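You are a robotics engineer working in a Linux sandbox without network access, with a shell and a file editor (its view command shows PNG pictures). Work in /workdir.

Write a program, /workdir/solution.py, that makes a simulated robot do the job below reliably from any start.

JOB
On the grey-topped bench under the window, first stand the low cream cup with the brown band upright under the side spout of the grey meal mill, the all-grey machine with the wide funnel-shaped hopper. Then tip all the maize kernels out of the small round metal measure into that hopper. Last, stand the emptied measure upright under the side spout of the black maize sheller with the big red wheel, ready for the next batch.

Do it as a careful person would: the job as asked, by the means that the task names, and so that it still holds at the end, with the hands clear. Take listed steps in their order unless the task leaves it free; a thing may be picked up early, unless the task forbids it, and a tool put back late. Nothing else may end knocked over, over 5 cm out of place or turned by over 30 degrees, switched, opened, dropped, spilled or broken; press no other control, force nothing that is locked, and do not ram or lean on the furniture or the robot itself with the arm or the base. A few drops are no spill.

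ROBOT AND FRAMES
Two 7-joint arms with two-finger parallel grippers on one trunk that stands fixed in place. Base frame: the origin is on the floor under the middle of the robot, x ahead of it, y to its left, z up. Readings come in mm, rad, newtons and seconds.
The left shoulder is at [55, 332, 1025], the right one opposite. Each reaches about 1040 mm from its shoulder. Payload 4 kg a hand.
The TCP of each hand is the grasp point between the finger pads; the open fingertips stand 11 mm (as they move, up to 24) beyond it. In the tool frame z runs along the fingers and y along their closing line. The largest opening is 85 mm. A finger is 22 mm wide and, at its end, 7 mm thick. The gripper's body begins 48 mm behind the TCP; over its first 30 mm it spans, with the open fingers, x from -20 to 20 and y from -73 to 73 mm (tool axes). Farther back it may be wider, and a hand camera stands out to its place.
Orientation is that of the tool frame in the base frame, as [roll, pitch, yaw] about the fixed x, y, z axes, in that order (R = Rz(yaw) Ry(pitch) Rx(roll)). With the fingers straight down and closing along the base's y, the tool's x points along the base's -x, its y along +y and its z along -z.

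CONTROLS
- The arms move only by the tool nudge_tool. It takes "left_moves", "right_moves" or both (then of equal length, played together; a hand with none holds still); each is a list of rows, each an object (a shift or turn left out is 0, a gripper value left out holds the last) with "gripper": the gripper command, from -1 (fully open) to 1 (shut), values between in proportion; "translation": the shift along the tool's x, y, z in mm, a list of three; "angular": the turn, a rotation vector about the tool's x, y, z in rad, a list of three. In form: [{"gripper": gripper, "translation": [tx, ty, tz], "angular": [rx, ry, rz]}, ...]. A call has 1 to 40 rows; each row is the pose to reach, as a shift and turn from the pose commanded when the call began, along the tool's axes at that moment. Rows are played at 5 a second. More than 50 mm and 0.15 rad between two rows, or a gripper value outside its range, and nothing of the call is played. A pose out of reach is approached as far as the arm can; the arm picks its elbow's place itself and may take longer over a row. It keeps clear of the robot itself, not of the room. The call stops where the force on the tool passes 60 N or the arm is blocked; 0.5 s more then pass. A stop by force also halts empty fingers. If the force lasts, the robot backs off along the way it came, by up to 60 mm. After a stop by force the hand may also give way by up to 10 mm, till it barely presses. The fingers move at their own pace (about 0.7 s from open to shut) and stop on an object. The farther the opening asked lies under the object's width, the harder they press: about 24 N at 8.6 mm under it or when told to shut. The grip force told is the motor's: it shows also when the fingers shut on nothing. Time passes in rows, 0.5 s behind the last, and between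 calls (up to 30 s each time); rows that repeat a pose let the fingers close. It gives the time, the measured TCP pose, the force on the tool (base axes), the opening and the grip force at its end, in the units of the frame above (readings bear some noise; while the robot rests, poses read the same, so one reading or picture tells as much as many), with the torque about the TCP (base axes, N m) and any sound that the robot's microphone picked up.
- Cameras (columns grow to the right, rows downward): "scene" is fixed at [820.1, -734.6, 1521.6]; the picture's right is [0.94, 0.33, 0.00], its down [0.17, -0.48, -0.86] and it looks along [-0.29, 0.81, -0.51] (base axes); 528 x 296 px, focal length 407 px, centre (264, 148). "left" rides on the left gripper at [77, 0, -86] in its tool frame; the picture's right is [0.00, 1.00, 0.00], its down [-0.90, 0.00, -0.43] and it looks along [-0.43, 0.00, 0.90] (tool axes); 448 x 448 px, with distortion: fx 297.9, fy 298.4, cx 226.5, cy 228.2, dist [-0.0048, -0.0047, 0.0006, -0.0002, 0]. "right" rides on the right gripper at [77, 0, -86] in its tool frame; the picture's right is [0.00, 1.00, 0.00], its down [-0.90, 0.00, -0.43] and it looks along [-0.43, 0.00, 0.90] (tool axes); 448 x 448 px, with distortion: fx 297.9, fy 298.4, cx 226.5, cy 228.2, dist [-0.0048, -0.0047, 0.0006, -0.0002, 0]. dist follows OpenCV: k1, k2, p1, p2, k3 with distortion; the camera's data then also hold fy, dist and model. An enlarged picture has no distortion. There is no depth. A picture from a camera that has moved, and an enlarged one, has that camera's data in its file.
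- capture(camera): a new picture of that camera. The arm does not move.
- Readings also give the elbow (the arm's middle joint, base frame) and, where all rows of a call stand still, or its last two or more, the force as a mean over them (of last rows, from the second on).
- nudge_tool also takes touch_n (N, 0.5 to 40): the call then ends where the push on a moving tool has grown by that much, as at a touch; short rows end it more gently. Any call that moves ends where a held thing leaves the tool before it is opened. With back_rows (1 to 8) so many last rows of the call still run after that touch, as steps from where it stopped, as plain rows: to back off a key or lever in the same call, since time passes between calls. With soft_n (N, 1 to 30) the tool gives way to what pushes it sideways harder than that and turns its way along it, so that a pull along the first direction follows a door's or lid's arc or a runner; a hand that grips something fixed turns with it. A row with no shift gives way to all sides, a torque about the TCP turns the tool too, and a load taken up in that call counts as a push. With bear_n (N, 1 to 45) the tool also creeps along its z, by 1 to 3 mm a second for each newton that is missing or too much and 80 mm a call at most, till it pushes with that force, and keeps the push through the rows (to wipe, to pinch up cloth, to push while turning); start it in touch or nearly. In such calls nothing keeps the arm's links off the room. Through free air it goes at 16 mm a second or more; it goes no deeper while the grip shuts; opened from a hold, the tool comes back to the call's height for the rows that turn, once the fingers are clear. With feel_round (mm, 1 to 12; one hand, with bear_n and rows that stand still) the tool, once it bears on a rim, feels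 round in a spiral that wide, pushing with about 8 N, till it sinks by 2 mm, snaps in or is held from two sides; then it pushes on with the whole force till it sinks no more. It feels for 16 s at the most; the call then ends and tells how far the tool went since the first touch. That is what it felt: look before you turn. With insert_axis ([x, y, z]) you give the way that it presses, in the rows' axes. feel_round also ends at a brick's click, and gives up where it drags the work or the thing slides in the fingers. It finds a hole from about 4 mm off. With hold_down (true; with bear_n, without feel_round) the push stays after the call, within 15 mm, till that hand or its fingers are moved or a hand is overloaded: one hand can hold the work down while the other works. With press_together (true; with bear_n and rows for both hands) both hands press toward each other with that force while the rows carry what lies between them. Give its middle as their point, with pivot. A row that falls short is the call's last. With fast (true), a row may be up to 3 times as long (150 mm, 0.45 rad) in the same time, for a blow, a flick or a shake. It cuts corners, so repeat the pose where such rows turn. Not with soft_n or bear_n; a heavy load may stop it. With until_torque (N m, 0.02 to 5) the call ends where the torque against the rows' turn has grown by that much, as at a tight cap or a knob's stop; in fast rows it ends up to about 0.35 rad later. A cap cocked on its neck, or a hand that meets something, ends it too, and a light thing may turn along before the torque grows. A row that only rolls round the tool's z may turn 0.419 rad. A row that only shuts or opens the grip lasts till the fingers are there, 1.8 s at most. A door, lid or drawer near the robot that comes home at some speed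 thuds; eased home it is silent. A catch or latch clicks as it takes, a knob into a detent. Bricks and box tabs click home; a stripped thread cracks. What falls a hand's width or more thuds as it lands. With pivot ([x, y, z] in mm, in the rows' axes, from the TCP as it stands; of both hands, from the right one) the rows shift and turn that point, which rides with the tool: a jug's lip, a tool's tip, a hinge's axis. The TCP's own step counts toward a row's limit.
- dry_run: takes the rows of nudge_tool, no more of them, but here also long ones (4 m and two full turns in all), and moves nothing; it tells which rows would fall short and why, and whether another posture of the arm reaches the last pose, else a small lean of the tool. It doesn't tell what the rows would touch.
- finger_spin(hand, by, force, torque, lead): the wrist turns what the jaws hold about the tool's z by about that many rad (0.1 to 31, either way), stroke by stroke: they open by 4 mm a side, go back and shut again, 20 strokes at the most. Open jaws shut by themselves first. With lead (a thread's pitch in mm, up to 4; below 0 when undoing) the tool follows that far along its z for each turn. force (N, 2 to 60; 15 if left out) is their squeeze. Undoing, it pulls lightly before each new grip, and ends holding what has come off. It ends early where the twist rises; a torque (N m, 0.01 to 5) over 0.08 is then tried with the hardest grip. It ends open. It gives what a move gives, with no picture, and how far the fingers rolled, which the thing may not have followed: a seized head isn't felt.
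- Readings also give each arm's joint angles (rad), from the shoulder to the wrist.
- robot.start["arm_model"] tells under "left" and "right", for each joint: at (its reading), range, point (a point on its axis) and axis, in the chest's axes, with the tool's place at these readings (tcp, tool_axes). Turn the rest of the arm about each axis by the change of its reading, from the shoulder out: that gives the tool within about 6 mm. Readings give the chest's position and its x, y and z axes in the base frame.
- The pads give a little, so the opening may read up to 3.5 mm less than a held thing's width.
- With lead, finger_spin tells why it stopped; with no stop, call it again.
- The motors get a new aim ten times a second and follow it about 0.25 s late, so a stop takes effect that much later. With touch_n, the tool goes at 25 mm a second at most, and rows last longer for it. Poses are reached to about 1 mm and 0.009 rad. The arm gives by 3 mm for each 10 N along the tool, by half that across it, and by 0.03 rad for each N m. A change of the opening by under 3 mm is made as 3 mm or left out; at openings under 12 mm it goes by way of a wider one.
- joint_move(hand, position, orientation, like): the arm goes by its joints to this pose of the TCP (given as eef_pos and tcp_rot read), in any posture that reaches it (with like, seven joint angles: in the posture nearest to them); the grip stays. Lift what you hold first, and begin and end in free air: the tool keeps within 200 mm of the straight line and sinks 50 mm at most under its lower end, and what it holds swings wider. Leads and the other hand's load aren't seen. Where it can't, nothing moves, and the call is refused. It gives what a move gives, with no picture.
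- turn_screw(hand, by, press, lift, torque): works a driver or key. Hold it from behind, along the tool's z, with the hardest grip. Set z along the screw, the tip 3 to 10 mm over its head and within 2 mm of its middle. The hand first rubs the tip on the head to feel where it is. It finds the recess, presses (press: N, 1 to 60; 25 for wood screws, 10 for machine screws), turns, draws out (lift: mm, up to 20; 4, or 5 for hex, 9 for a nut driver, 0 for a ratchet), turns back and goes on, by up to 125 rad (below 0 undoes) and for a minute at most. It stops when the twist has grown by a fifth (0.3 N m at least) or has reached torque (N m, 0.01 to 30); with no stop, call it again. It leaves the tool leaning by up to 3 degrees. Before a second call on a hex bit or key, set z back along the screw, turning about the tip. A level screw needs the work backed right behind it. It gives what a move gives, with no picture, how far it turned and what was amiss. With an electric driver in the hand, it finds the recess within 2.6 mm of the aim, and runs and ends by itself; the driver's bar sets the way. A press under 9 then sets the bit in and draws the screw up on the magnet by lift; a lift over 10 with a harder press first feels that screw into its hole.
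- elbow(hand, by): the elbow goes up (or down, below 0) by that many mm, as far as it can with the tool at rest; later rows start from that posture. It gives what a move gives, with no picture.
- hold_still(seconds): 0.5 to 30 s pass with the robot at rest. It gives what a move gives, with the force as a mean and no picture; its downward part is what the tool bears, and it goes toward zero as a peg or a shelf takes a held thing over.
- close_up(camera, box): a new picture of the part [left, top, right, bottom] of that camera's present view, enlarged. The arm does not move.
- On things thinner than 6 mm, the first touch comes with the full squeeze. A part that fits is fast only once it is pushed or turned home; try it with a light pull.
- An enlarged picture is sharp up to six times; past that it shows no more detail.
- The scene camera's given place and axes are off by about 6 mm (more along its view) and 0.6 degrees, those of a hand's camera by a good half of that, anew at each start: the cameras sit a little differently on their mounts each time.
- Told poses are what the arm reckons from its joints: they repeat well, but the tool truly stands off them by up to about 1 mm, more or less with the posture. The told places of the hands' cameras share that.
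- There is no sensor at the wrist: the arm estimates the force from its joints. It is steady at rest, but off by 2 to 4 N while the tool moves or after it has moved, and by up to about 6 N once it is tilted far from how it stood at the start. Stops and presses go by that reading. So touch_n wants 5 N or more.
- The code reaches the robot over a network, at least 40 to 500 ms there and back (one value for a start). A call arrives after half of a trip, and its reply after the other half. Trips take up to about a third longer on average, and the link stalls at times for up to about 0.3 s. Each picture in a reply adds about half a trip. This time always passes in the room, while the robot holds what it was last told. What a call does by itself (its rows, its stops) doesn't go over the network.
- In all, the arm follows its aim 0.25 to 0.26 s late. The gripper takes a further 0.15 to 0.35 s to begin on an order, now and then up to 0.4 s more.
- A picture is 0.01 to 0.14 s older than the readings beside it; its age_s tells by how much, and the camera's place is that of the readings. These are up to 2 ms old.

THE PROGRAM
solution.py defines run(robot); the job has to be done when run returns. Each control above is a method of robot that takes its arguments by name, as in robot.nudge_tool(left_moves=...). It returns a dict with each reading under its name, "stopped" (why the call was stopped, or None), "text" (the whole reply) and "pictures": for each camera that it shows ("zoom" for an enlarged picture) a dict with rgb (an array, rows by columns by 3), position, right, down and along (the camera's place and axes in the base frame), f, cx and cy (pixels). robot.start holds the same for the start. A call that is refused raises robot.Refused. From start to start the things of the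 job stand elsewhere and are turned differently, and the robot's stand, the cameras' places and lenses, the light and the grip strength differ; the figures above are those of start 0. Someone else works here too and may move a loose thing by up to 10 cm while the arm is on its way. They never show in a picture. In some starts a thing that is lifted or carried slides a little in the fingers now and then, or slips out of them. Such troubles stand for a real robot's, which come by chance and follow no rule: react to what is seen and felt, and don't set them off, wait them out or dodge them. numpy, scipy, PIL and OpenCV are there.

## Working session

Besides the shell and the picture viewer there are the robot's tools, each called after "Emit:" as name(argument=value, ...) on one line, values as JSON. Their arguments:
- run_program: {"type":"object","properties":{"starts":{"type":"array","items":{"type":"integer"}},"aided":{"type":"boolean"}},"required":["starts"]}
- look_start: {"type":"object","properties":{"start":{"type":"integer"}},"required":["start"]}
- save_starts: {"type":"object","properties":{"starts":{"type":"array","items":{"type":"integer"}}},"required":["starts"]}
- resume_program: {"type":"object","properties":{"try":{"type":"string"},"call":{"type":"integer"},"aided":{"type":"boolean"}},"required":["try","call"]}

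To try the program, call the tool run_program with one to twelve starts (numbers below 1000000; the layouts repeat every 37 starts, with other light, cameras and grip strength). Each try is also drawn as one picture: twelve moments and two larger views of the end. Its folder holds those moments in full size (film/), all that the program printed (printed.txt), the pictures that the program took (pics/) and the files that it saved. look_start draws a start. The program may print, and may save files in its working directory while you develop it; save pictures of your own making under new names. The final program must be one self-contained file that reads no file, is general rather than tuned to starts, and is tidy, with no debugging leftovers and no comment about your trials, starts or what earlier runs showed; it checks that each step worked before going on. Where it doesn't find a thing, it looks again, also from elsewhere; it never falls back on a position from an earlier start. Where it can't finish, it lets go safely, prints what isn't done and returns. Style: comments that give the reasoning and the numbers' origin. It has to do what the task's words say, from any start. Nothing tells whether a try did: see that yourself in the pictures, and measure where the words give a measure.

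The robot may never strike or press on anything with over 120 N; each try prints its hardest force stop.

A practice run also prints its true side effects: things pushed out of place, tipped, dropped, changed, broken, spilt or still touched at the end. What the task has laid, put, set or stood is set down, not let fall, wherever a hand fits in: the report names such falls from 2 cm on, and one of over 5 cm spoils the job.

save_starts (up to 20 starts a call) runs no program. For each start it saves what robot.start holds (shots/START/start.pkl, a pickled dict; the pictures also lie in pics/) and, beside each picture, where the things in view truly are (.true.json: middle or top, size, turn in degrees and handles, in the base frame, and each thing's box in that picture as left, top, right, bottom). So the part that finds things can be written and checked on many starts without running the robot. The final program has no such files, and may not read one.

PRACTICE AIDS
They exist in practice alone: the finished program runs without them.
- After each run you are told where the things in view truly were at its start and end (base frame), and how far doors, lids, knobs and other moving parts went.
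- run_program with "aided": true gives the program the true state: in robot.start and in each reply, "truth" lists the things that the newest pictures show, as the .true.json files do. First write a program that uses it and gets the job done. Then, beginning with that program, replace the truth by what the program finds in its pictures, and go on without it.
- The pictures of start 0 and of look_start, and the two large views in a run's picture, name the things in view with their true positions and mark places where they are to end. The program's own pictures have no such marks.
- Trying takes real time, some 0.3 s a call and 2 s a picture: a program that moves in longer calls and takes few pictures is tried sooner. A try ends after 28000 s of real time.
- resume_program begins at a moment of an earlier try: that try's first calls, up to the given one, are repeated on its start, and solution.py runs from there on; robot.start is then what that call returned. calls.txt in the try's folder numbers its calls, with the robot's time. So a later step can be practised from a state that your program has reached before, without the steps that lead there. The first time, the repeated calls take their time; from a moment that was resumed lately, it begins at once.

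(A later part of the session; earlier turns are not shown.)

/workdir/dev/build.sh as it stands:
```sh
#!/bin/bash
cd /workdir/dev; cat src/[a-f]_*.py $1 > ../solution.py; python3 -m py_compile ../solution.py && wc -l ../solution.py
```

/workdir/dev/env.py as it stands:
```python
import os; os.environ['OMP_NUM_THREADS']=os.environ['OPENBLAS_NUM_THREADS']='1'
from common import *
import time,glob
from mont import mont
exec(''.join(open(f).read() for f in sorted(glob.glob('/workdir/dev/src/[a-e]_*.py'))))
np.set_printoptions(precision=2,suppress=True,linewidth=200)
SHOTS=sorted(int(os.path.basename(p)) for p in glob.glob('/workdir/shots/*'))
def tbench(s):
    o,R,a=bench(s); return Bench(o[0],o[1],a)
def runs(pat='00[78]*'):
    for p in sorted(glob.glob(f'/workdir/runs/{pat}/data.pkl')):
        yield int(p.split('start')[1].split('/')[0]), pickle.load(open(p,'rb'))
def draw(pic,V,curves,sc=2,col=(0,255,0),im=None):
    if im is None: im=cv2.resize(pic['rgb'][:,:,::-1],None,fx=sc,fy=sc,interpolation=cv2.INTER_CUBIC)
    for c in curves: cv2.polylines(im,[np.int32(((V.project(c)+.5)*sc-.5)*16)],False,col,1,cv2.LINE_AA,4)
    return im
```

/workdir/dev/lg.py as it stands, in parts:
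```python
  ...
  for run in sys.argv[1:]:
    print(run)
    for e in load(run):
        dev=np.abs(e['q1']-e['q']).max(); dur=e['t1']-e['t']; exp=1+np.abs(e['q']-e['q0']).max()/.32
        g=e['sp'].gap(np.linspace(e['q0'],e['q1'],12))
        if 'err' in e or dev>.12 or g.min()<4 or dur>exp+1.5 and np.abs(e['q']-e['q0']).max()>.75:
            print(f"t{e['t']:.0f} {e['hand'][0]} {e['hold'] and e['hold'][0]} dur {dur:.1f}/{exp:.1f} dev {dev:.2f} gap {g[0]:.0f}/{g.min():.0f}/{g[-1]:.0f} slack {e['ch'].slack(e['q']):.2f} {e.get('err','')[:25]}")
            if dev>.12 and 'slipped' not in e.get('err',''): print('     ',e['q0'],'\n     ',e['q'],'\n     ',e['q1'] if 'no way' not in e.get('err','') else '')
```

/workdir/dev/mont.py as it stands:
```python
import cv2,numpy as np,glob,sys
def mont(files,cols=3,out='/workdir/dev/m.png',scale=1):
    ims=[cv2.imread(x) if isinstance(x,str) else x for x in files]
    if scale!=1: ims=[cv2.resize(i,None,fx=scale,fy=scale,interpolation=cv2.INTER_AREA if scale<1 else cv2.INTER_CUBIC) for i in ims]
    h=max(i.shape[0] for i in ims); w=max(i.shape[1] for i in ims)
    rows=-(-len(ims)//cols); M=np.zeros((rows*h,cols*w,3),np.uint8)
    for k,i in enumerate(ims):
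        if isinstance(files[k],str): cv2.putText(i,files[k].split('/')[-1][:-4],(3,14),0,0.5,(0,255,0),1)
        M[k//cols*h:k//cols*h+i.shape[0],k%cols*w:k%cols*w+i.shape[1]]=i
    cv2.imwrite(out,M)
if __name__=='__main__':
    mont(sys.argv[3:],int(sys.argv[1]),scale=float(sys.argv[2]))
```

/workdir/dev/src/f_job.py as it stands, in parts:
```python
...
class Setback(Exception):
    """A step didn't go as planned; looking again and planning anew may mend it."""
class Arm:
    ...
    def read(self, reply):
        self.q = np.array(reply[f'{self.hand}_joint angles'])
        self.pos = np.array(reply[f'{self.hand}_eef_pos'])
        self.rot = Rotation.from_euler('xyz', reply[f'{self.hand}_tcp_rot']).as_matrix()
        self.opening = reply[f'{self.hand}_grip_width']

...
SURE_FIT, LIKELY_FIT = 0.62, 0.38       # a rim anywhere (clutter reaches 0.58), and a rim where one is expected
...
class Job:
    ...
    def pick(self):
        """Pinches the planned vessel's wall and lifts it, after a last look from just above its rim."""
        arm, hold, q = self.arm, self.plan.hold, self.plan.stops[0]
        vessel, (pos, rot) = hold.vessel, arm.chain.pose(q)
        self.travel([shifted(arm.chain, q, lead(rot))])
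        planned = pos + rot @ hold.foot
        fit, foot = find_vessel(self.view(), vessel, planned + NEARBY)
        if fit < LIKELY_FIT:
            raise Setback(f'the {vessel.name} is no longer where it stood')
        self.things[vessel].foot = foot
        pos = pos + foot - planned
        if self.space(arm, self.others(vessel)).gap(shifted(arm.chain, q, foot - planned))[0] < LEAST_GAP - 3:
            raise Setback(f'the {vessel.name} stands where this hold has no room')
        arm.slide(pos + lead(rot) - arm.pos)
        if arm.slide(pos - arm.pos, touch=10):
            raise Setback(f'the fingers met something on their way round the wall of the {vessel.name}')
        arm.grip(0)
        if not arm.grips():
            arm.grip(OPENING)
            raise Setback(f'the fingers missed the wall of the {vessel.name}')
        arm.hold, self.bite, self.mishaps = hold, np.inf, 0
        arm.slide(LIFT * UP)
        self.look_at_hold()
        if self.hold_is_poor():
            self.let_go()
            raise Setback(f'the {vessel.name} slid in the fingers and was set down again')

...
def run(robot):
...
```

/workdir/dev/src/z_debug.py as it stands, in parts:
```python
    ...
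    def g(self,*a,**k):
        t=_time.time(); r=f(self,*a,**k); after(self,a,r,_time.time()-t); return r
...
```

```bash
cd /workdir/dev; python3 - <<'E'
f='/workdir/dev/src/f_job.py'; s=open(f).read()
a="""        if fit < LIKELY_FIT:
            raise Setback(f'the {vessel.name} is no longer where it stood')
"""
b="""        # Far and near views agree within 7 mm. If not, it has been moved, and may be turned or moving still.
        if fit < LIKELY_FIT or np.linalg.norm(foot - planned) > 14:
            raise Setback(f'the {vessel.name} is no longer where it stood')
"""
assert a in s; open(f,'w').write(s.replace(a,b))
f='lg.py'; s=open(f).read()
s=s.replace("dev>.12 or g.min()","dev>.27 or g.min()").replace("if dev>.12 and 'slipped' not in e.get('err','')","if dev>.27 and 'err' not in e").replace("    print(run)\n","").replace("""print(f"t{e""","""print(run[-12:],f"t{e""").replace("[:25]","[:50]")
open(f,'w').write(s)
E
./build.sh src/z_debug.py; python3 sim.py 4
cat > res.py <<'E'
"""end errors from the pasted truth are not on disk; show compact debug of runs"""
import sys,re
for r in sys.argv[1:]:
    t=open(r+'/dbg.txt').read(); w=[float(x) for x in re.findall(r'w [\d.]+ > ([\d.]+)',t) if float(x)>0]; b=[int(x) for x in re.findall(r'bite (-?\d+)',t)]
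    print(r[-12:],'minw',min(w,default='-'),'bite',min(b,default='-'),'unseen',t.count('unseen'),'refused',t.count('refused'),'searches',t.count('search'),'|','; '.join(re.sub(r' *\d+ choose |lean |to \[0, (-118|250)\] |val | \d+s$|sure|eft|ight','',l) for l in t.split('\n') if 'choose' in l))
E
python3 res.py ../runs/019*
```

```text
1497 ../solution.py
4  cpu11 T175 z[19, 367] r 57 42; meas r 70 66
019_start234 minw 6.8 bite 15 unseen 0 refused 0 searches 2 | cup l 57 35; mea l 56 62
019_start236 minw 3.1 bite 17 unseen 1 refused 0 searches 3 | cup r 57 53; mea r 56 63; mea r 56 66
019_start237 minw 2.6 bite 17 unseen 0 refused 0 searches 3 | cup r 63 53; mea r 63 65
019_start238 minw - bite 21 unseen 1 refused 0 searches 2 | cup r 63 42; mea l 20 to [170, 125] 42; mea l 56 59
019_start239 minw - bite 16 unseen 1 refused 0 searches 2 | cup l 63 44; mea l 56 67
019_start240 minw 8.4 bite 15 unseen 1 refused 0 searches 2 | cup r 57 50; mea r 70 65
019_start241 minw 4.8 bite 17 unseen 0 refused 0 searches 4 | cup r 63 53; cup r 63 55; mea r 63 66; mea r 63 66
019_start243 minw - bite 15 unseen 1 refused 0 searches 1 | cup l 63 45; mea l 48 45
```

Emit:
run_program(starts=[244,247,248,250,252,253,254,255,256,257,258,260])

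```text
start 244: the program ran to its end; ended at 196 s after 130 calls; force stops 0; side effects: none; picture: runs/020_start244/film.png
truly, at the start (base frame, mm): cider cup middle [548.0, 831.0, 829.0], turned 79.0 degrees; meal mill cup spot top [437.0, 482.0, 800.0], turned -45.0 degrees; maize measure middle [383.0, 717.0, 835.0], turned 53.0 degrees; meal mill hopper middle [354.0, 566.0, 1029.0], turned -45.0 degrees; sausage filler crank middle [479.0, 267.0, 862.0], turned to 0.0 degrees (shut 0.0, open 360.0); meal mill crank middle [279.0, 491.0, 875.0], turned to 0.0 degrees (shut 0.0, open 360.0)
truly, at the end (base frame, mm): cider cup middle [435.0, 493.0, 829.0], turned 69.0 degrees; meal mill cup spot top [437.0, 482.0, 800.0], turned -45.0 degrees; maize measure middle [174.0, 742.0, 835.0], turned 84.0 degrees; meal mill hopper middle [354.0, 566.0, 1029.0], turned -45.0 degrees; sausage filler crank middle [479.0, 267.0, 862.0], turned to 0.0 degrees (shut 0.0, open 360.0); meal mill crank middle [279.0, 491.0, 875.0], turned to 0.0 degrees (shut 0.0, open 360.0)
truly, parts that move: sausage filler crank turns from 0 (shut) to 360 (open) degrees: 0 at the start, 0 to 0 on the way, 0 at the end; meal mill crank turns from 0 (shut) to 360 (open) degrees: 0 at the start, 0 to 0 on the way, 0 at the end; sheller crank turns from 0 (shut) to 360 (open) degrees: -0 at the start, -0 to -0 on the way, -0 at the end
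The job is done.

start 247: the program ran to its end; ended at 241 s after 123 calls; force stops 0; side effects: none; picture: runs/020_start247/film.png
truly, at the start (base frame, mm): cider cup middle [531.0, 626.0, 829.0], turned 5.0 degrees; meal mill cup spot top [578.0, 412.0, 800.0], turned -45.0 degrees; maize measure middle [298.0, 844.0, 835.0], turned 36.0 degrees; meal mill hopper middle [495.0, 495.0, 1029.0], turned -45.0 degrees; sheller cup spot top [318.0, 672.0, 800.0], turned -45.0 degrees; sheller crank middle [175.0, 727.0, 945.0], turned to -0.0 degrees (shut 0.0, open 360.0); meal mill crank middle [420.0, 420.0, 875.0], turned to 0.0 degrees (shut 0.0, open 360.0)
truly, at the end (base frame, mm): cider cup middle [583.0, 427.0, 829.0], turned 73.0 degrees; maize measure middle [316.0, 673.0, 835.0], turned 67.0 degrees; meal mill hopper middle [495.0, 495.0, 1029.0], turned -45.0 degrees; sheller cup spot top [318.0, 672.0, 800.0], turned -45.0 degrees; sheller crank middle [175.0, 727.0, 945.0], turned to -0.0 degrees (shut 0.0, open 360.0); meal mill crank middle [420.0, 420.0, 875.0], turned to 0.0 degrees (shut 0.0, open 360.0)
truly, parts that move: sheller crank turns from 0 (shut) to 360 (open) degrees: -0 at the start, -0 to -0 on the way, -0 at the end; meal mill crank turns from 0 (shut) to 360 (open) degrees: 0 at the start, 0 to 0 on the way, 0 at the end; sausage filler crank turns from 0 (shut) to 360 (open) degrees: 0 at the start, 0 to 0 on the way, 0 at the end; egg lamp switch turns from -12 (shut) to 12 (open) degrees: -12 at the start, -12 to -12 on the way, -12 at the end
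The job is done.

start 248: the program ran to its end; ended at 189 s after 116 calls; force stops 0; side effects: none; picture: runs/020_start248/film.png
truly, at the start (base frame, mm): cider cup middle [746.0, 71.0, 829.0], turned 167.0 degrees; meal mill cup spot top [650.0, -168.0, 800.0], turned -90.0 degrees; maize measure middle [824.0, 297.0, 835.0], turned -123.0 degrees; meal mill hopper middle [650.0, -50.0, 1029.0], turned -90.0 degrees; sheller cup spot top [650.0, 200.0, 800.0], turned -90.0 degrees; sheller crank middle [588.0, 340.0, 945.0], turned to -0.0 degrees (shut 0.0, open 360.0); sausage filler crank middle [528.0, -350.0, 862.0], turned to 0.0 degrees (shut 0.0, open 360.0); meal mill crank middle [545.0, -50.0, 875.0], turned to 0.0 degrees (shut 0.0, open 360.0)
truly, at the end (base frame, mm): cider cup middle [636.0, -167.0, 829.0], turned 174.0 degrees; meal mill cup spot top [650.0, -168.0, 800.0], turned -90.0 degrees; maize measure middle [648.0, 203.0, 835.0], turned -123.0 degrees; meal mill hopper middle [650.0, -50.0, 1029.0], turned -90.0 degrees; sheller cup spot top [650.0, 200.0, 800.0], turned -90.0 degrees; sheller crank middle [588.0, 340.0, 945.0], turned to -0.0 degrees (shut 0.0, open 360.0); sausage filler crank middle [528.0, -350.0, 862.0], turned to 0.0 degrees (shut 0.0, open 360.0); meal mill crank middle [545.0, -50.0, 875.0], turned to 0.0 degrees (shut 0.0, open 360.0)
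truly, parts that move: sheller crank turns from 0 (shut) to 360 (open) degrees: -0 at the start, -0 to -0 on the way, -0 at the end; sausage filler crank turns from 0 (shut) to 360 (open) degrees: 0 at the start, 0 to 0 on the way, 0 at the end; meal mill crank turns from 0 (shut) to 360 (open) degrees: 0 at the start, 0 to 0 on the way, 0 at the end
The job is done.

start 250: the program ran to its end; ended at 332 s after 144 calls; force stops 0; side effects: none; picture: runs/020_start250/film.png
truly, at the start (base frame, mm): cider cup middle [548.0, 701.0, 829.0], turned -179.0 degrees; meal mill cup spot top [508.0, 412.0, 800.0], turned -45.0 degrees; maize measure middle [508.0, 880.0, 835.0], turned 35.0 degrees; meal mill hopper middle [424.0, 495.0, 1029.0], turned -45.0 degrees; sheller cup spot top [247.0, 672.0, 800.0], turned -45.0 degrees; sheller crank middle [105.0, 727.0, 945.0], turned to -0.0 degrees (shut 0.0, open 360.0); meal mill crank middle [350.0, 420.0, 875.0], turned to 0.0 degrees (shut 0.0, open 360.0)
truly, at the end (base frame, mm): cider cup middle [506.0, 423.0, 829.0], turned -55.0 degrees; meal mill cup spot top [508.0, 412.0, 800.0], turned -45.0 degrees; maize measure middle [508.0, 880.0, 835.0], turned 35.0 degrees; meal mill hopper middle [424.0, 495.0, 1029.0], turned -45.0 degrees; sheller cup spot top [247.0, 672.0, 800.0], turned -45.0 degrees; sheller crank middle [105.0, 727.0, 945.0], turned to -0.0 degrees (shut 0.0, open 360.0); meal mill crank middle [350.0, 420.0, 875.0], turned to 0.0 degrees (shut 0.0, open 360.0)
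truly, parts that move: sheller crank turns from 0 (shut) to 360 (open) degrees: -0 at the start, -0 to -0 on the way, -0 at the end; meal mill crank turns from 0 (shut) to 360 (open) degrees: 0 at the start, 0 to 0 on the way, 0 at the end; sausage filler crank turns from 0 (shut) to 360 (open) degrees: 0 at the start, 0 to 0 on the way, 0 at the end
Setback: neither arm can take the cup to its place.
Setback: neither arm can take the cup to its place.
Setback: neither arm can take the cup to its place.
Setback: neither arm can take the cup to its place.
Setback: neither arm can take the cup to its place.
Setback: neither arm can take the cup to its place.
Setback: neither arm can take the cup to its place.
Setback: neither arm can take the cup to its place.
Setback: neither arm can take the cup to its place.
Setback: neither arm can take the cup to its place.
Setback: neither arm can take the cup to its place.
Setback: neither arm can take the cup to its place.
Setback: neither arm can take the cup to its place.
Setback: neither arm can take the cup to its place.
Setback: neither arm can take the cup to its place.
Not done: stand the cup under the spout of the mill; tip the kernels into the hopper; stand the measure under the spout of the sheller.

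start 252: the program ran to its end; ended at 203 s after 114 calls; force stops 0; side effects: none; picture: runs/020_start252/film.png
truly, at the start (base frame, mm): cider cup middle [485.0, 637.0, 829.0], turned 7.0 degrees; meal mill cup spot top [508.0, 412.0, 800.0], turned -45.0 degrees; maize measure middle [252.0, 847.0, 835.0], turned -116.0 degrees; meal mill hopper middle [424.0, 495.0, 1029.0], turned -45.0 degrees; sheller cup spot top [247.0, 672.0, 800.0], turned -45.0 degrees; sheller crank middle [105.0, 727.0, 945.0], turned to -0.0 degrees (shut 0.0, open 360.0); meal mill crank middle [350.0, 420.0, 875.0], turned to 0.0 degrees (shut 0.0, open 360.0)
truly, at the end (base frame, mm): cider cup middle [512.0, 401.0, 829.0], turned -72.0 degrees; meal mill cup spot top [508.0, 412.0, 800.0], turned -45.0 degrees; maize measure middle [245.0, 672.0, 835.0], turned -96.0 degrees; meal mill hopper middle [424.0, 495.0, 1029.0], turned -45.0 degrees; sheller crank middle [105.0, 727.0, 945.0], turned to -0.0 degrees (shut 0.0, open 360.0); meal mill crank middle [350.0, 420.0, 875.0], turned to 0.0 degrees (shut 0.0, open 360.0)
truly, parts that move: sheller crank turns from 0 (shut) to 360 (open) degrees: -0 at the start, -0 to -0 on the way, -0 at the end; meal mill crank turns from 0 (shut) to 360 (open) degrees: 0 at the start, 0 to 0 on the way, 0 at the end; sausage filler crank turns from 0 (shut) to 360 (open) degrees: 0 at the start, 0 to 0 on the way, 0 at the end; separator milk cock turns from 0 (shut) to 30 (open) degrees: -0 at the start, -0 to -0 on the way, -0 at the end
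The job is done.

start 253: the program ran to its end; ended at 198 s after 130 calls; force stops 0; side effects: none; picture: runs/020_start253/film.png
truly, at the start (base frame, mm): cider cup middle [789.0, 139.0, 829.0], turned -58.0 degrees; meal mill cup spot top [700.0, -118.0, 800.0], turned -90.0 degrees; maize measure middle [986.0, 167.0, 835.0], turned -118.0 degrees; meal mill hopper middle [700.0, 0.0, 1029.0], turned -90.0 degrees; sheller cup spot top [700.0, 250.0, 800.0], turned -90.0 degrees; sheller crank middle [638.0, 390.0, 945.0], turned to -0.0 degrees (shut 0.0, open 360.0); sausage filler crank middle [578.0, -300.0, 862.0], turned to 0.0 degrees (shut 0.0, open 360.0)
truly, at the end (base frame, mm): cider cup middle [700.0, -130.0, 829.0], turned -62.0 degrees; meal mill cup spot top [700.0, -118.0, 800.0], turned -90.0 degrees; maize measure middle [701.0, 253.0, 835.0], turned -85.0 degrees; meal mill hopper middle [700.0, 0.0, 1029.0], turned -90.0 degrees; sheller crank middle [638.0, 390.0, 945.0], turned to -0.0 degrees (shut 0.0, open 360.0); sausage filler crank middle [578.0, -300.0, 862.0], turned to 0.0 degrees (shut 0.0, open 360.0)
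truly, parts that move: sheller crank turns from 0 (shut) to 360 (open) degrees: -0 at the start, -0 to -0 on the way, -0 at the end; sausage filler crank turns from 0 (shut) to 360 (open) degrees: 0 at the start, 0 to 0 on the way, 0 at the end; meal mill crank turns from 0 (shut) to 360 (open) degrees: 0 at the start, 0 to 0 on the way, 0 at the end
The job is done.

start 254: the program ran to its end; ended at 415 s after 238 calls; force stops 0; side effects: none; picture: runs/020_start254/film.png
truly, at the start (base frame, mm): cider cup middle [1004.0, 191.0, 829.0], turned -50.0 degrees; meal mill cup spot top [650.0, -168.0, 800.0], turned -90.0 degrees; maize measure middle [781.0, 88.0, 835.0], turned 27.0 degrees; meal mill hopper middle [650.0, -50.0, 1029.0], turned -90.0 degrees; sheller cup spot top [650.0, 200.0, 800.0], turned -90.0 degrees; sheller crank middle [588.0, 340.0, 945.0], turned to -0.0 degrees (shut 0.0, open 360.0); sausage filler crank middle [528.0, -350.0, 862.0], turned to 0.0 degrees (shut 0.0, open 360.0); meal mill crank middle [545.0, -50.0, 875.0], turned to 0.0 degrees (shut 0.0, open 360.0)
truly, at the end (base frame, mm): cider cup middle [661.0, -180.0, 829.0], turned -53.0 degrees; meal mill cup spot top [650.0, -168.0, 800.0], turned -90.0 degrees; maize measure middle [649.0, 199.0, 835.0], turned 100.0 degrees; meal mill hopper middle [650.0, -50.0, 1029.0], turned -90.0 degrees; sheller cup spot top [650.0, 200.0, 800.0], turned -90.0 degrees; sheller crank middle [588.0, 340.0, 945.0], turned to -0.0 degrees (shut 0.0, open 360.0); sausage filler crank middle [528.0, -350.0, 862.0], turned to 0.0 degrees (shut 0.0, open 360.0); meal mill crank middle [545.0, -50.0, 875.0], turned to 0.0 degrees (shut 0.0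, open 360.0)
truly, parts that move: sheller crank turns from 0 (shut) to 360 (open) degrees: -0 at the start, -0 to -0 on the way, -0 at the end; sausage filler crank turns from 0 (shut) to 360 (open) degrees: 0 at the start, 0 to 0 on the way, 0 at the end; meal mill crank turns from 0 (shut) to 360 (open) degrees: 0 at the start, 0 to 0 on the way, 0 at the end
Setback: the cup is no longer where it stood.
Setback: the cup is no longer where it stood.
Setback: the cup is no longer where it stood.
Setback: the cup is no longer where it stood.
Setback: the cup is no longer where it stood.
Setback: the cup is no longer where it stood.
Setback: the cup is no longer where it stood.
Setback: the cup is no longer where it stood.
Setback: the cup is no longer where it stood.
Setback: the cup is no longer where it stood.
The job is done.

start 255: the program ran to its end; ended at 258 s after 132 calls; force stops 0; side effects: none; picture: runs/020_start255/film.png
truly, at the start (base frame, mm): cider cup middle [665.0, 655.0, 829.0], turned -52.0 degrees; meal mill cup spot top [649.0, 412.0, 800.0], turned -45.0 degrees; maize measure middle [383.0, 865.0, 835.0], turned -116.0 degrees; meal mill hopper middle [566.0, 495.0, 1029.0], turned -45.0 degrees; sheller cup spot top [389.0, 672.0, 800.0], turned -45.0 degrees; sheller crank middle [246.0, 727.0, 945.0], turned to -0.0 degrees (shut 0.0, open 360.0)
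truly, at the end (base frame, mm): cider cup middle [664.0, 422.0, 829.0], turned 2.0 degrees; maize measure middle [385.0, 674.0, 835.0], turned 178.0 degrees; meal mill hopper middle [566.0, 495.0, 1029.0], turned -45.0 degrees; sheller cup spot top [389.0, 672.0, 800.0], turned -45.0 degrees; sheller crank middle [246.0, 727.0, 945.0], turned to -0.0 degrees (shut 0.0, open 360.0)
truly, parts that move: sheller crank turns from 0 (shut) to 360 (open) degrees: -0 at the start, -0 to -0 on the way, -0 at the end; meal mill crank turns from 0 (shut) to 360 (open) degrees: 0 at the start, 0 to 0 on the way, 0 at the end; sausage filler crank turns from 0 (shut) to 360 (open) degrees: 0 at the start, 0 to 0 on the way, 0 at the end; separator milk cock turns from 0 (shut) to 30 (open) degrees: -0 at the start, -0 to -0 on the way, -0 at the end
The job is done.

start 256: the program ran to its end; ended at 180 s after 126 calls; force stops 0; side effects: none; picture: runs/020_start256/film.png
truly, at the start (base frame, mm): cider cup middle [393.0, 770.0, 829.0], turned -60.0 degrees; meal mill cup spot top [508.0, 482.0, 800.0], turned -45.0 degrees; maize measure middle [519.0, 840.0, 835.0], turned -11.0 degrees; meal mill hopper middle [424.0, 566.0, 1029.0], turned -45.0 degrees; sheller cup spot top [247.0, 742.0, 800.0], turned -45.0 degrees; sheller crank middle [105.0, 797.0, 945.0], turned to -0.0 degrees (shut 0.0, open 360.0); meal mill crank middle [350.0, 491.0, 875.0], turned to 0.0 degrees (shut 0.0, open 360.0)
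truly, at the end (base frame, mm): cider cup middle [502.0, 471.0, 829.0], turned -123.0 degrees; maize measure middle [248.0, 740.0, 835.0], turned 60.0 degrees; meal mill hopper middle [424.0, 566.0, 1029.0], turned -45.0 degrees; sheller cup spot top [247.0, 742.0, 800.0], turned -45.0 degrees; sheller crank middle [105.0, 797.0, 945.0], turned to -0.0 degrees (shut 0.0, open 360.0); meal mill crank middle [350.0, 491.0, 875.0], turned to 0.0 degrees (shut 0.0, open 360.0)
truly, parts that move: sheller crank turns from 0 (shut) to 360 (open) degrees: -0 at the start, -0 to -0 on the way, -0 at the end; meal mill crank turns from 0 (shut) to 360 (open) degrees: 0 at the start, 0 to 0 on the way, 0 at the end; sausage filler crank turns from 0 (shut) to 360 (open) degrees: 0 at the start, 0 to 0 on the way, 0 at the end
The job is done.

start 257: the program ran to its end; ended at 1365 s after 802 calls; force stops 0; side effects: maize measure tipped; picture: runs/020_start257/film.png
truly, at the start (base frame, mm): cider cup middle [710.0, 67.0, 829.0], turned -129.0 degrees; meal mill cup spot top [650.0, -168.0, 800.0], turned -90.0 degrees; maize measure middle [814.0, 386.0, 835.0], turned -145.0 degrees; meal mill hopper middle [650.0, -50.0, 1029.0], turned -90.0 degrees; sheller cup spot top [650.0, 200.0, 800.0], turned -90.0 degrees; sheller crank middle [588.0, 340.0, 945.0], turned to -0.0 degrees (shut 0.0, open 360.0); sausage filler crank middle [528.0, -350.0, 862.0], turned to 0.0 degrees (shut 0.0, open 360.0); meal mill crank middle [545.0, -50.0, 875.0], turned to 0.0 degrees (shut 0.0, open 360.0)
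truly, at the end (base frame, mm): cider cup middle [639.0, -174.0, 829.0], turned -126.0 degrees; meal mill cup spot top [650.0, -168.0, 800.0], turned -90.0 degrees; maize measure middle [715.0, 129.0, 840.0], turned 113.0 degrees; meal mill hopper middle [650.0, -50.0, 1029.0], turned -90.0 degrees; sheller cup spot top [650.0, 200.0, 800.0], turned -90.0 degrees; sheller crank middle [588.0, 340.0, 945.0], turned to -0.0 degrees (shut 0.0, open 360.0); sausage filler crank middle [528.0, -350.0, 862.0], turned to 0.0 degrees (shut 0.0, open 360.0); meal mill crank middle [545.0, -50.0, 875.0], turned to 0.0 degrees (shut 0.0, open 360.0)
truly, parts that move: sheller crank turns from 0 (shut) to 360 (open) degrees: -0 at the start, -0 to -0 on the way, -0 at the end; sausage filler crank turns from 0 (shut) to 360 (open) degrees: 0 at the start, 0 to 0 on the way, 0 at the end; meal mill crank turns from 0 (shut) to 360 (open) degrees: 0 at the start, 0 to 0 on the way, 0 at the end; separator milk cock turns from 0 (shut) to 30 (open) degrees: -0 at the start, -0 to -0 on the way, -0 at the end; separator crank turns from 0 (shut) to 360 (open) degrees: 0 at the start, 0 to 0 on the way, 0 at the end
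Setback: the measure has slipped out of the fingers.
Setback: the measure is not to be seen standing on the bench.
Setback: the measure is not to be seen standing on the bench.
Setback: the measure is not to be seen standing on the bench.
Setback: the measure is not to be seen standing on the bench.
Setback: the measure is not to be seen standing on the bench.
Setback: neither arm can take the measure to its place.
Setback: the measure is not to be seen standing on the bench.
Setback: the measure is no longer where it stood.
Setback: the measure is no longer where it stood.
Setback: the measure is not to be seen standing on the bench.
Setback: the measure is not to be seen standing on the bench.
Setback: the measure is not to be seen standing on the bench.
Setback: the measure is not to be seen standing on the bench.
Setback: the measure is not to be seen standing on the bench.
Not done: tip the kernels into the hopper; stand the measure under the spout of the sheller.

start 258: the program ran to its end; ended at 209 s after 121 calls; force stops 0; side effects: none; picture: runs/020_start258/film.png
truly, at the start (base frame, mm): cider cup middle [622.0, 651.0, 829.0], turned -9.0 degrees; meal mill cup spot top [649.0, 412.0, 800.0], turned -45.0 degrees; maize measure middle [425.0, 827.0, 835.0], turned -126.0 degrees; meal mill hopper middle [566.0, 495.0, 1029.0], turned -45.0 degrees; sheller cup spot top [389.0, 672.0, 800.0], turned -45.0 degrees; sheller crank middle [246.0, 727.0, 945.0], turned to -0.0 degrees (shut 0.0, open 360.0)
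truly, at the end (base frame, mm): cider cup middle [657.0, 418.0, 829.0], turned 52.0 degrees; meal mill cup spot top [649.0, 412.0, 800.0], turned -45.0 degrees; maize measure middle [391.0, 672.0, 835.0], turned -173.0 degrees; meal mill hopper middle [566.0, 495.0, 1029.0], turned -45.0 degrees; sheller cup spot top [389.0, 672.0, 800.0], turned -45.0 degrees; sheller crank middle [246.0, 727.0, 945.0], turned to -0.0 degrees (shut 0.0, open 360.0)
truly, parts that move: sheller crank turns from 0 (shut) to 360 (open) degrees: -0 at the start, -0 to -0 on the way, -0 at the end; meal mill crank turns from 0 (shut) to 360 (open) degrees: 0 at the start, 0 to 0 on the way, 0 at the end; sausage filler crank turns from 0 (shut) to 360 (open) degrees: 0 at the start, 0 to 0 on the way, 0 at the end
The job is done.

start 260: the program ran to its end; ended at 272 s after 136 calls; force stops 0; side effects: none; picture: runs/020_start260/film.png
truly, at the start (base frame, mm): cider cup middle [856.0, 285.0, 829.0], turned 76.0 degrees; meal mill cup spot top [650.0, 32.0, 800.0], turned -90.0 degrees; maize measure middle [726.0, 395.0, 835.0], turned 82.0 degrees; meal mill hopper middle [650.0, 150.0, 1029.0], turned -90.0 degrees; sheller cup spot top [650.0, 400.0, 800.0], turned -90.0 degrees; sheller crank middle [588.0, 540.0, 945.0], turned to -0.0 degrees (shut 0.0, open 360.0); meal mill crank middle [545.0, 150.0, 875.0], turned to 0.0 degrees (shut 0.0, open 360.0); sausage filler crank middle [528.0, -150.0, 862.0], turned to 0.0 degrees (shut 0.0, open 360.0); egg middle [528.0, -610.0, 824.0], turned -13.0 degrees
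truly, at the end (base frame, mm): cider cup middle [638.0, 41.0, 829.0], turned 132.0 degrees; meal mill cup spot top [650.0, 32.0, 800.0], turned -90.0 degrees; maize measure middle [649.0, 404.0, 835.0], turned 45.0 degrees; meal mill hopper middle [650.0, 150.0, 1029.0], turned -90.0 degrees; sheller cup spot top [650.0, 400.0, 800.0], turned -90.0 degrees; sheller crank middle [588.0, 540.0, 945.0], turned to -0.0 degrees (shut 0.0, open 360.0); meal mill crank middle [545.0, 150.0, 875.0], turned to 0.0 degrees (shut 0.0, open 360.0); sausage filler crank middle [528.0, -150.0, 862.0], turned to 0.0 degrees (shut 0.0, open 360.0); egg middle [528.0, -610.0, 824.0], turned -13.0 degrees
truly, parts that move: sheller crank turns from 0 (shut) to 360 (open) degrees: -0 at the start, -0 to -0 on the way, -0 at the end; meal mill crank turns from 0 (shut) to 360 (open) degrees: 0 at the start, 0 to 0 on the way, 0 at the end; sausage filler crank turns from 0 (shut) to 360 (open) degrees: 0 at the start, 0 to 0 on the way, 0 at the end; separator milk cock turns from 0 (shut) to 30 (open) degrees: -0 at the start, -0 to -0 on the way, -0 at the end; separator crank turns from 0 (shut) to 360 (open) degrees: 0 at the start, 0 to 0 on the way, 0 at the end
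The job is done.
```

```bash
cd /workdir/runs; echo == 250; head -14 020_start250/dbg.txt | cut -c1-110; echo == 254; cut -c1-110 020_start254/dbg.txt | grep -v SETBACK | head -40; echo == 257; head -16 020_start257/dbg.txt | cut -c1-110; cd ../dev; python3 res.py ../runs/020* | cut -c1-150; python3 lg.py ../runs/020*
```

```text
== 250
  25 survey left c[242,48]137 m[332,213]
  25 choose cup left lean 49 to [0, -118] val 37 3s
  51     w 7.9 > 3.1 z 221
  53 refused
  66   hold [-2  1 -1] unseen
  73 placed c[9,-98]-116 m[332,213]
  73 SETBACK neither arm can take the cup to its place
  87 search c[6,-98]-99 m[332,213]?
 109 search c[6,-98]-99 m[332,212]
 109 SETBACK neither arm can take the cup to its place
 125 search c[7,-97]-99 m[332,212]?
 135 search c[7,-97]-99 m[333,211]
 135 SETBACK neither arm can take the cup to its place
 150 search c[8,-99]-102 m[327,206]
== 254
  30 survey left c[341,250]-51 m[130,138]
  30 choose cup left lean 57 to [0, -118] val 42 8s
  55 search c[343,249]-51 m[131,138]
  55 choose cup left lean 57 to [0, -118] val 44 2s
  71 search c[343,250]-51 m[131,138]?
  78 search c[343,250]-51 m[130,138]
  78 choose cup left lean 57 to [0, -118] val 44 6s
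 104 search c[343,250]-51 m[132,140]
 104 choose cup left lean 57 to [0, -118] val 45 3s
 121 search c[343,250]-51 m[134,140]
 121 choose cup left lean 57 to [0, -118] val 45 5s
 140 search c[343,250]-51 m[133,140]
 140 choose cup left lean 57 to [0, -118] val 45 3s
 156 search c[343,249]-51 m[132,138]
 156 choose cup left lean 57 to [0, -118] val 45 5s
 176 search c[342,249]-51 m[132,140]
 176 choose cup left lean 57 to [0, -118] val 45 2s
 196 search c[344,250]-51 m[132,139]
 196 choose cup left lean 57 to [0, -118] val 45 5s
 218 search c[343,250]-51 m[133,140]
 218 choose cup left lean 57 to [0, -118] val 45 4s
 238 search c[343,250]-51 m[135,140]
 238 choose cup left lean 57 to [0, -118] val 45 4s
 258 refused
 281   hold [-4  0  4] bite 15
 288 placed c[-4,-119]-56 m[135,140]
 288 choose measure left lean 56 to [0, 250] val 61 9s
 377 placed c[-4,-119]-56 m[0,247]
 394 search c[-5,-119]-51 m[0,247]?
 400 search c[-5,-119]-51 m[-3,247]
== 257
  29 survey left m[164,435] c[68,127]-128
  29 choose cup left lean 63 to [0, -118] val 43 5s
  58   hold [-3  1  3] bite 13
  72   hold [-3  1  3] unseen
  78 placed m[164,435] c[-3,-116]-123
  78 choose measure left lean 56 to [0, 250] val 57 7s
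 107   hold [ 1  0 -3] bite 22
 110     w 9.2 > 8.5 z 272
 136     w 8.1 > 7.2 z 336
 143     w 7.2 > 6.0 z 319
 144   hold [2 0 2] bite 22
 151     w 6.0 > 0.0 z 244
 151 SETBACK the measure has slipped out of the fingers
 278 survey right m[-35,149]? c[-9,-114]-124
 278 SETBACK the measure is not to be seen standing on the bench
 370 SETBACK the measure is not to be seen standing on the bench
020_start244 minw 8.7 bite 17 unseen 2 refused 2 searches 2 | cup l 57 47; mea l 56 59
020_start247 minw 2.7 bite 18 unseen 3 refused 1 searches 1 | cup l 57 32; mea l 56 40
020_start248 minw - bite - unseen 0 refused 0 searches 2 | cup l 63 42; mea l 56 56
020_start250 minw 3.1 bite - unseen 1 refused 1 searches 17 | cup l 49 37
020_start252 minw - bite - unseen 2 refused 0 searches 2 | cup l 49 35; mea l 56 55
020_start253 minw 8.4 bite 15 unseen 0 refused 0 searches 2 | cup l 63 47; mea l 70 64
020_start254 minw - bite 15 unseen 0 refused 1 searches 13 | cup l 57 42; cup l 57 44; cup l 57 44; cup l 57 45; cup l 57 45; cup l 57 45; cup l 57 45
020_start255 minw 5.9 bite 21 unseen 1 refused 0 searches 2 | cup l 57 43; mea l 63 63
020_start256 minw - bite 18 unseen 1 refused 0 searches 2 | cup l 57 20; mea l 56 61
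020_start257 minw 6.0 bite 13 unseen 1 refused 0 searches 3 | cup l 63 43; mea l 56 57; mea r 56 63; mea l 56 61
020_start258 minw - bite 17 unseen 1 refused 0 searches 1 | cup l 57 42; mea l 48 61
020_start260 minw 8.7 bite 18 unseen 0 refused 1 searches 1 | cup l 49 21; mea l 20 to [170, 125] 48; mea l 56 58
020_start244 t42 l None dur 0.0/3.1 dev 0.67 gap 84/84/84 slack 1.03 it found no way there; nothing moved
020_start244 t46 l None dur 0.0/3.1 dev 0.67 gap 78/78/78 slack 1.18 it found no way there; nothing moved
020_start247 t72 l cup dur 0.0/3.0 dev 0.63 gap 37/37/37 slack 0.94 it found no way there; nothing moved
020_start250 t53 l cup dur 0.0/2.8 dev 0.57 gap 68/68/68 slack 0.22 it found no way there; nothing moved
020_start252 t192 l None dur 3.1/3.2 dev 0.39 gap 58/38/39 slack 0.49 
      [ 0.53  0.06 -0.06  2.25  0.8   1.52 -1.54] 
      [-0.16  0.02 -0.16  1.99  0.59  1.56 -1.6 ] 
      [ 0.22  0.01  0.23  2.    0.59  1.55 -1.59]
020_start254 t258 l cup dur 0.0/2.7 dev 0.54 gap 20/20/20 slack 1.14 it found no way there; nothing moved
020_start254 t405 l None dur 2.6/3.2 dev 0.32 gap 87/87/89 slack 0.66 
      [ 0.36  0.12 -0.29  1.79  0.69  1.25 -2.19] 
      [-0.36 -0.02 -0.65  1.72  0.37  1.38 -2.33] 
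      [-0.05 -0.03 -0.34  1.72  0.37  1.38 -2.33]
020_start257 t149 l measure dur 2.0/1.8 dev 0.01 gap 31/18/43 slack 1.07 stopped (left hand): the held thing left the tool;
020_start258 t26 l None dur 2.8/3.1 dev 0.29 gap 88/88/89 slack 0.21 
      [-1.21  0.06 -0.38  0.83 -0.06  1.84 -1.73] 
      [-0.89 -0.02 -0.05  0.89 -0.05  1.83 -2.39] 
      [-1.18 -0.   -0.34  0.87 -0.05  1.84 -2.38]
020_start260 t68 l cup dur 0.0/3.3 dev 0.72 gap 41/41/41 slack 0.57 it found no way there; nothing moved
```

View /workdir/runs/020_start257/film.png

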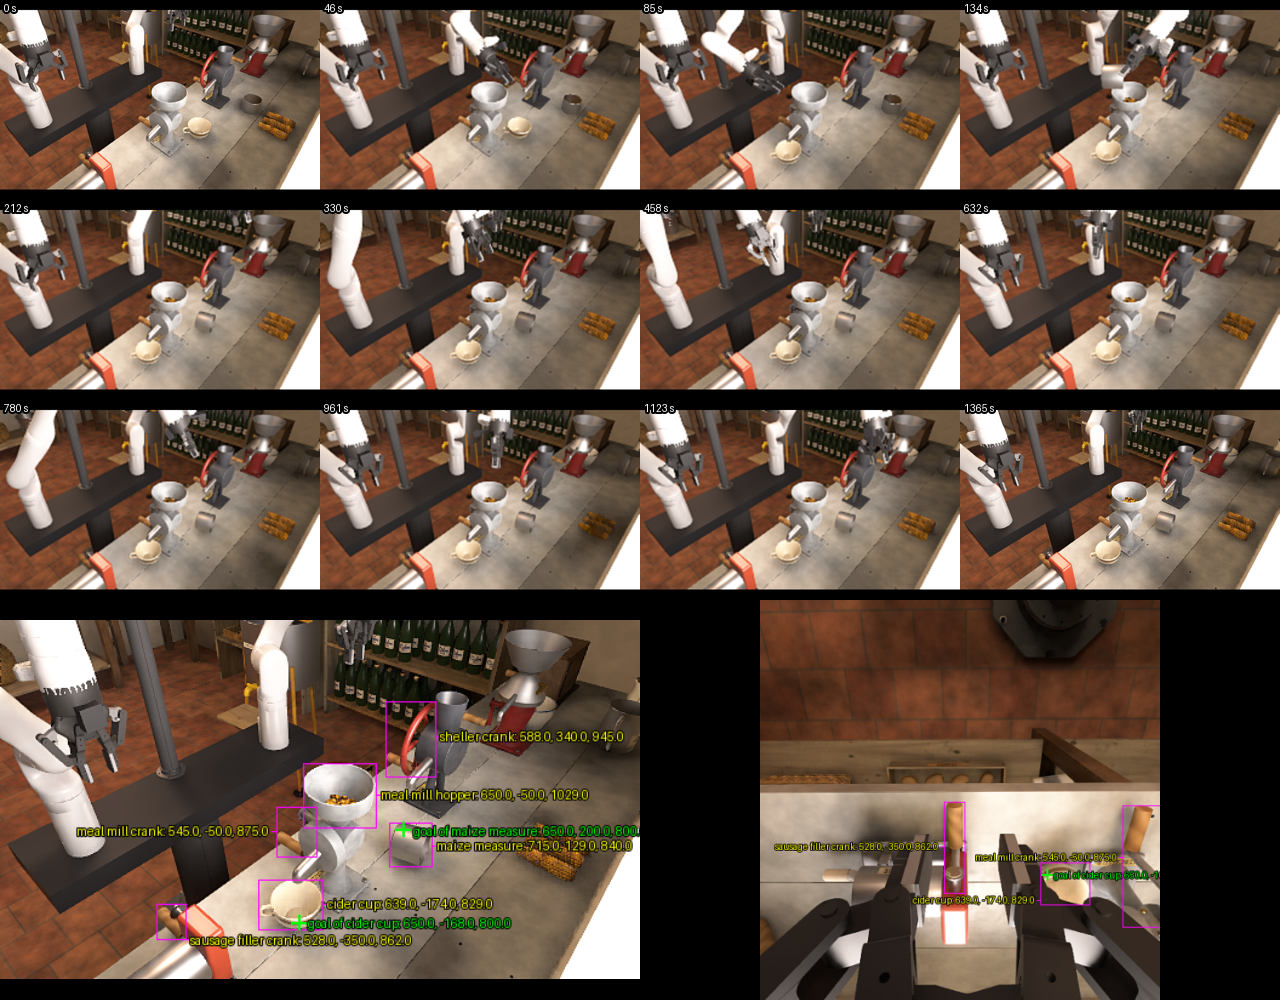

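```bash
cd /workdir/dev; python3 q12.py ../runs/020_start254 | cut -c1-100; ls ../runs/020_start250/pics/*left.png | head -8; python3 mont.py 4 0.75 $(ls ../runs/020_start250/pics/*left.png | sed -n 4,8p) $(ls ../runs/020_start254/pics/*left.png | sed -n 4,6p)
```

```text
start254/031_left c 0.00 None 0.30 [-19.  36.] vis 0.82 0.1s
start254/045_left c 0.00 None 0.32 [-19.  36.] vis 0.82 0.1s
start254/069_left c 0.00 None 0.26 [-20.  37.] vis 0.82 0.1s
start254/082_left c 0.69 [-0. -2.] 0.69 [-0. -2.] vis 0.82 0.1s
start254/095_left c 0.69 [-0. -1.] 0.28 [-20.  39.] vis 0.82 0.1s
start254/105_left c 0.00 None 0.28 [-20.  36.] vis 0.82 0.1s
start254/118_left c 0.00 None 0.32 [-32. -12.] vis 0.82 0.1s
start254/132_left c 0.71 [ 1. -1.] 0.70 [ 1. -1.] vis 0.82 0.1s
start254/146_left c 0.71 [-1. -2.] 0.71 [-2. -2.] vis 0.82 0.1s
start254/161_left c 0.70 [ 0. -1.] 0.70 [ 0. -1.] vis 0.82 0.1s
start254/172_left c 0.71 [-0. -1.] 0.71 [-0. -1.] vis 0.82 0.1s
start254/205_left m 0.82 [-7. -3.] 0.82 [-7. -3.] vis 0.88 0.1s
../runs/020_start250/pics/000_left.png
../runs/020_start250/pics/007_left.png
../runs/020_start250/pics/017_left.png
../runs/020_start250/pics/026_left.png
../runs/020_start250/pics/032_left.png
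../runs/020_start250/pics/046_left.png
../runs/020_start250/pics/053_left.png
../runs/020_start250/pics/058_left.png
```

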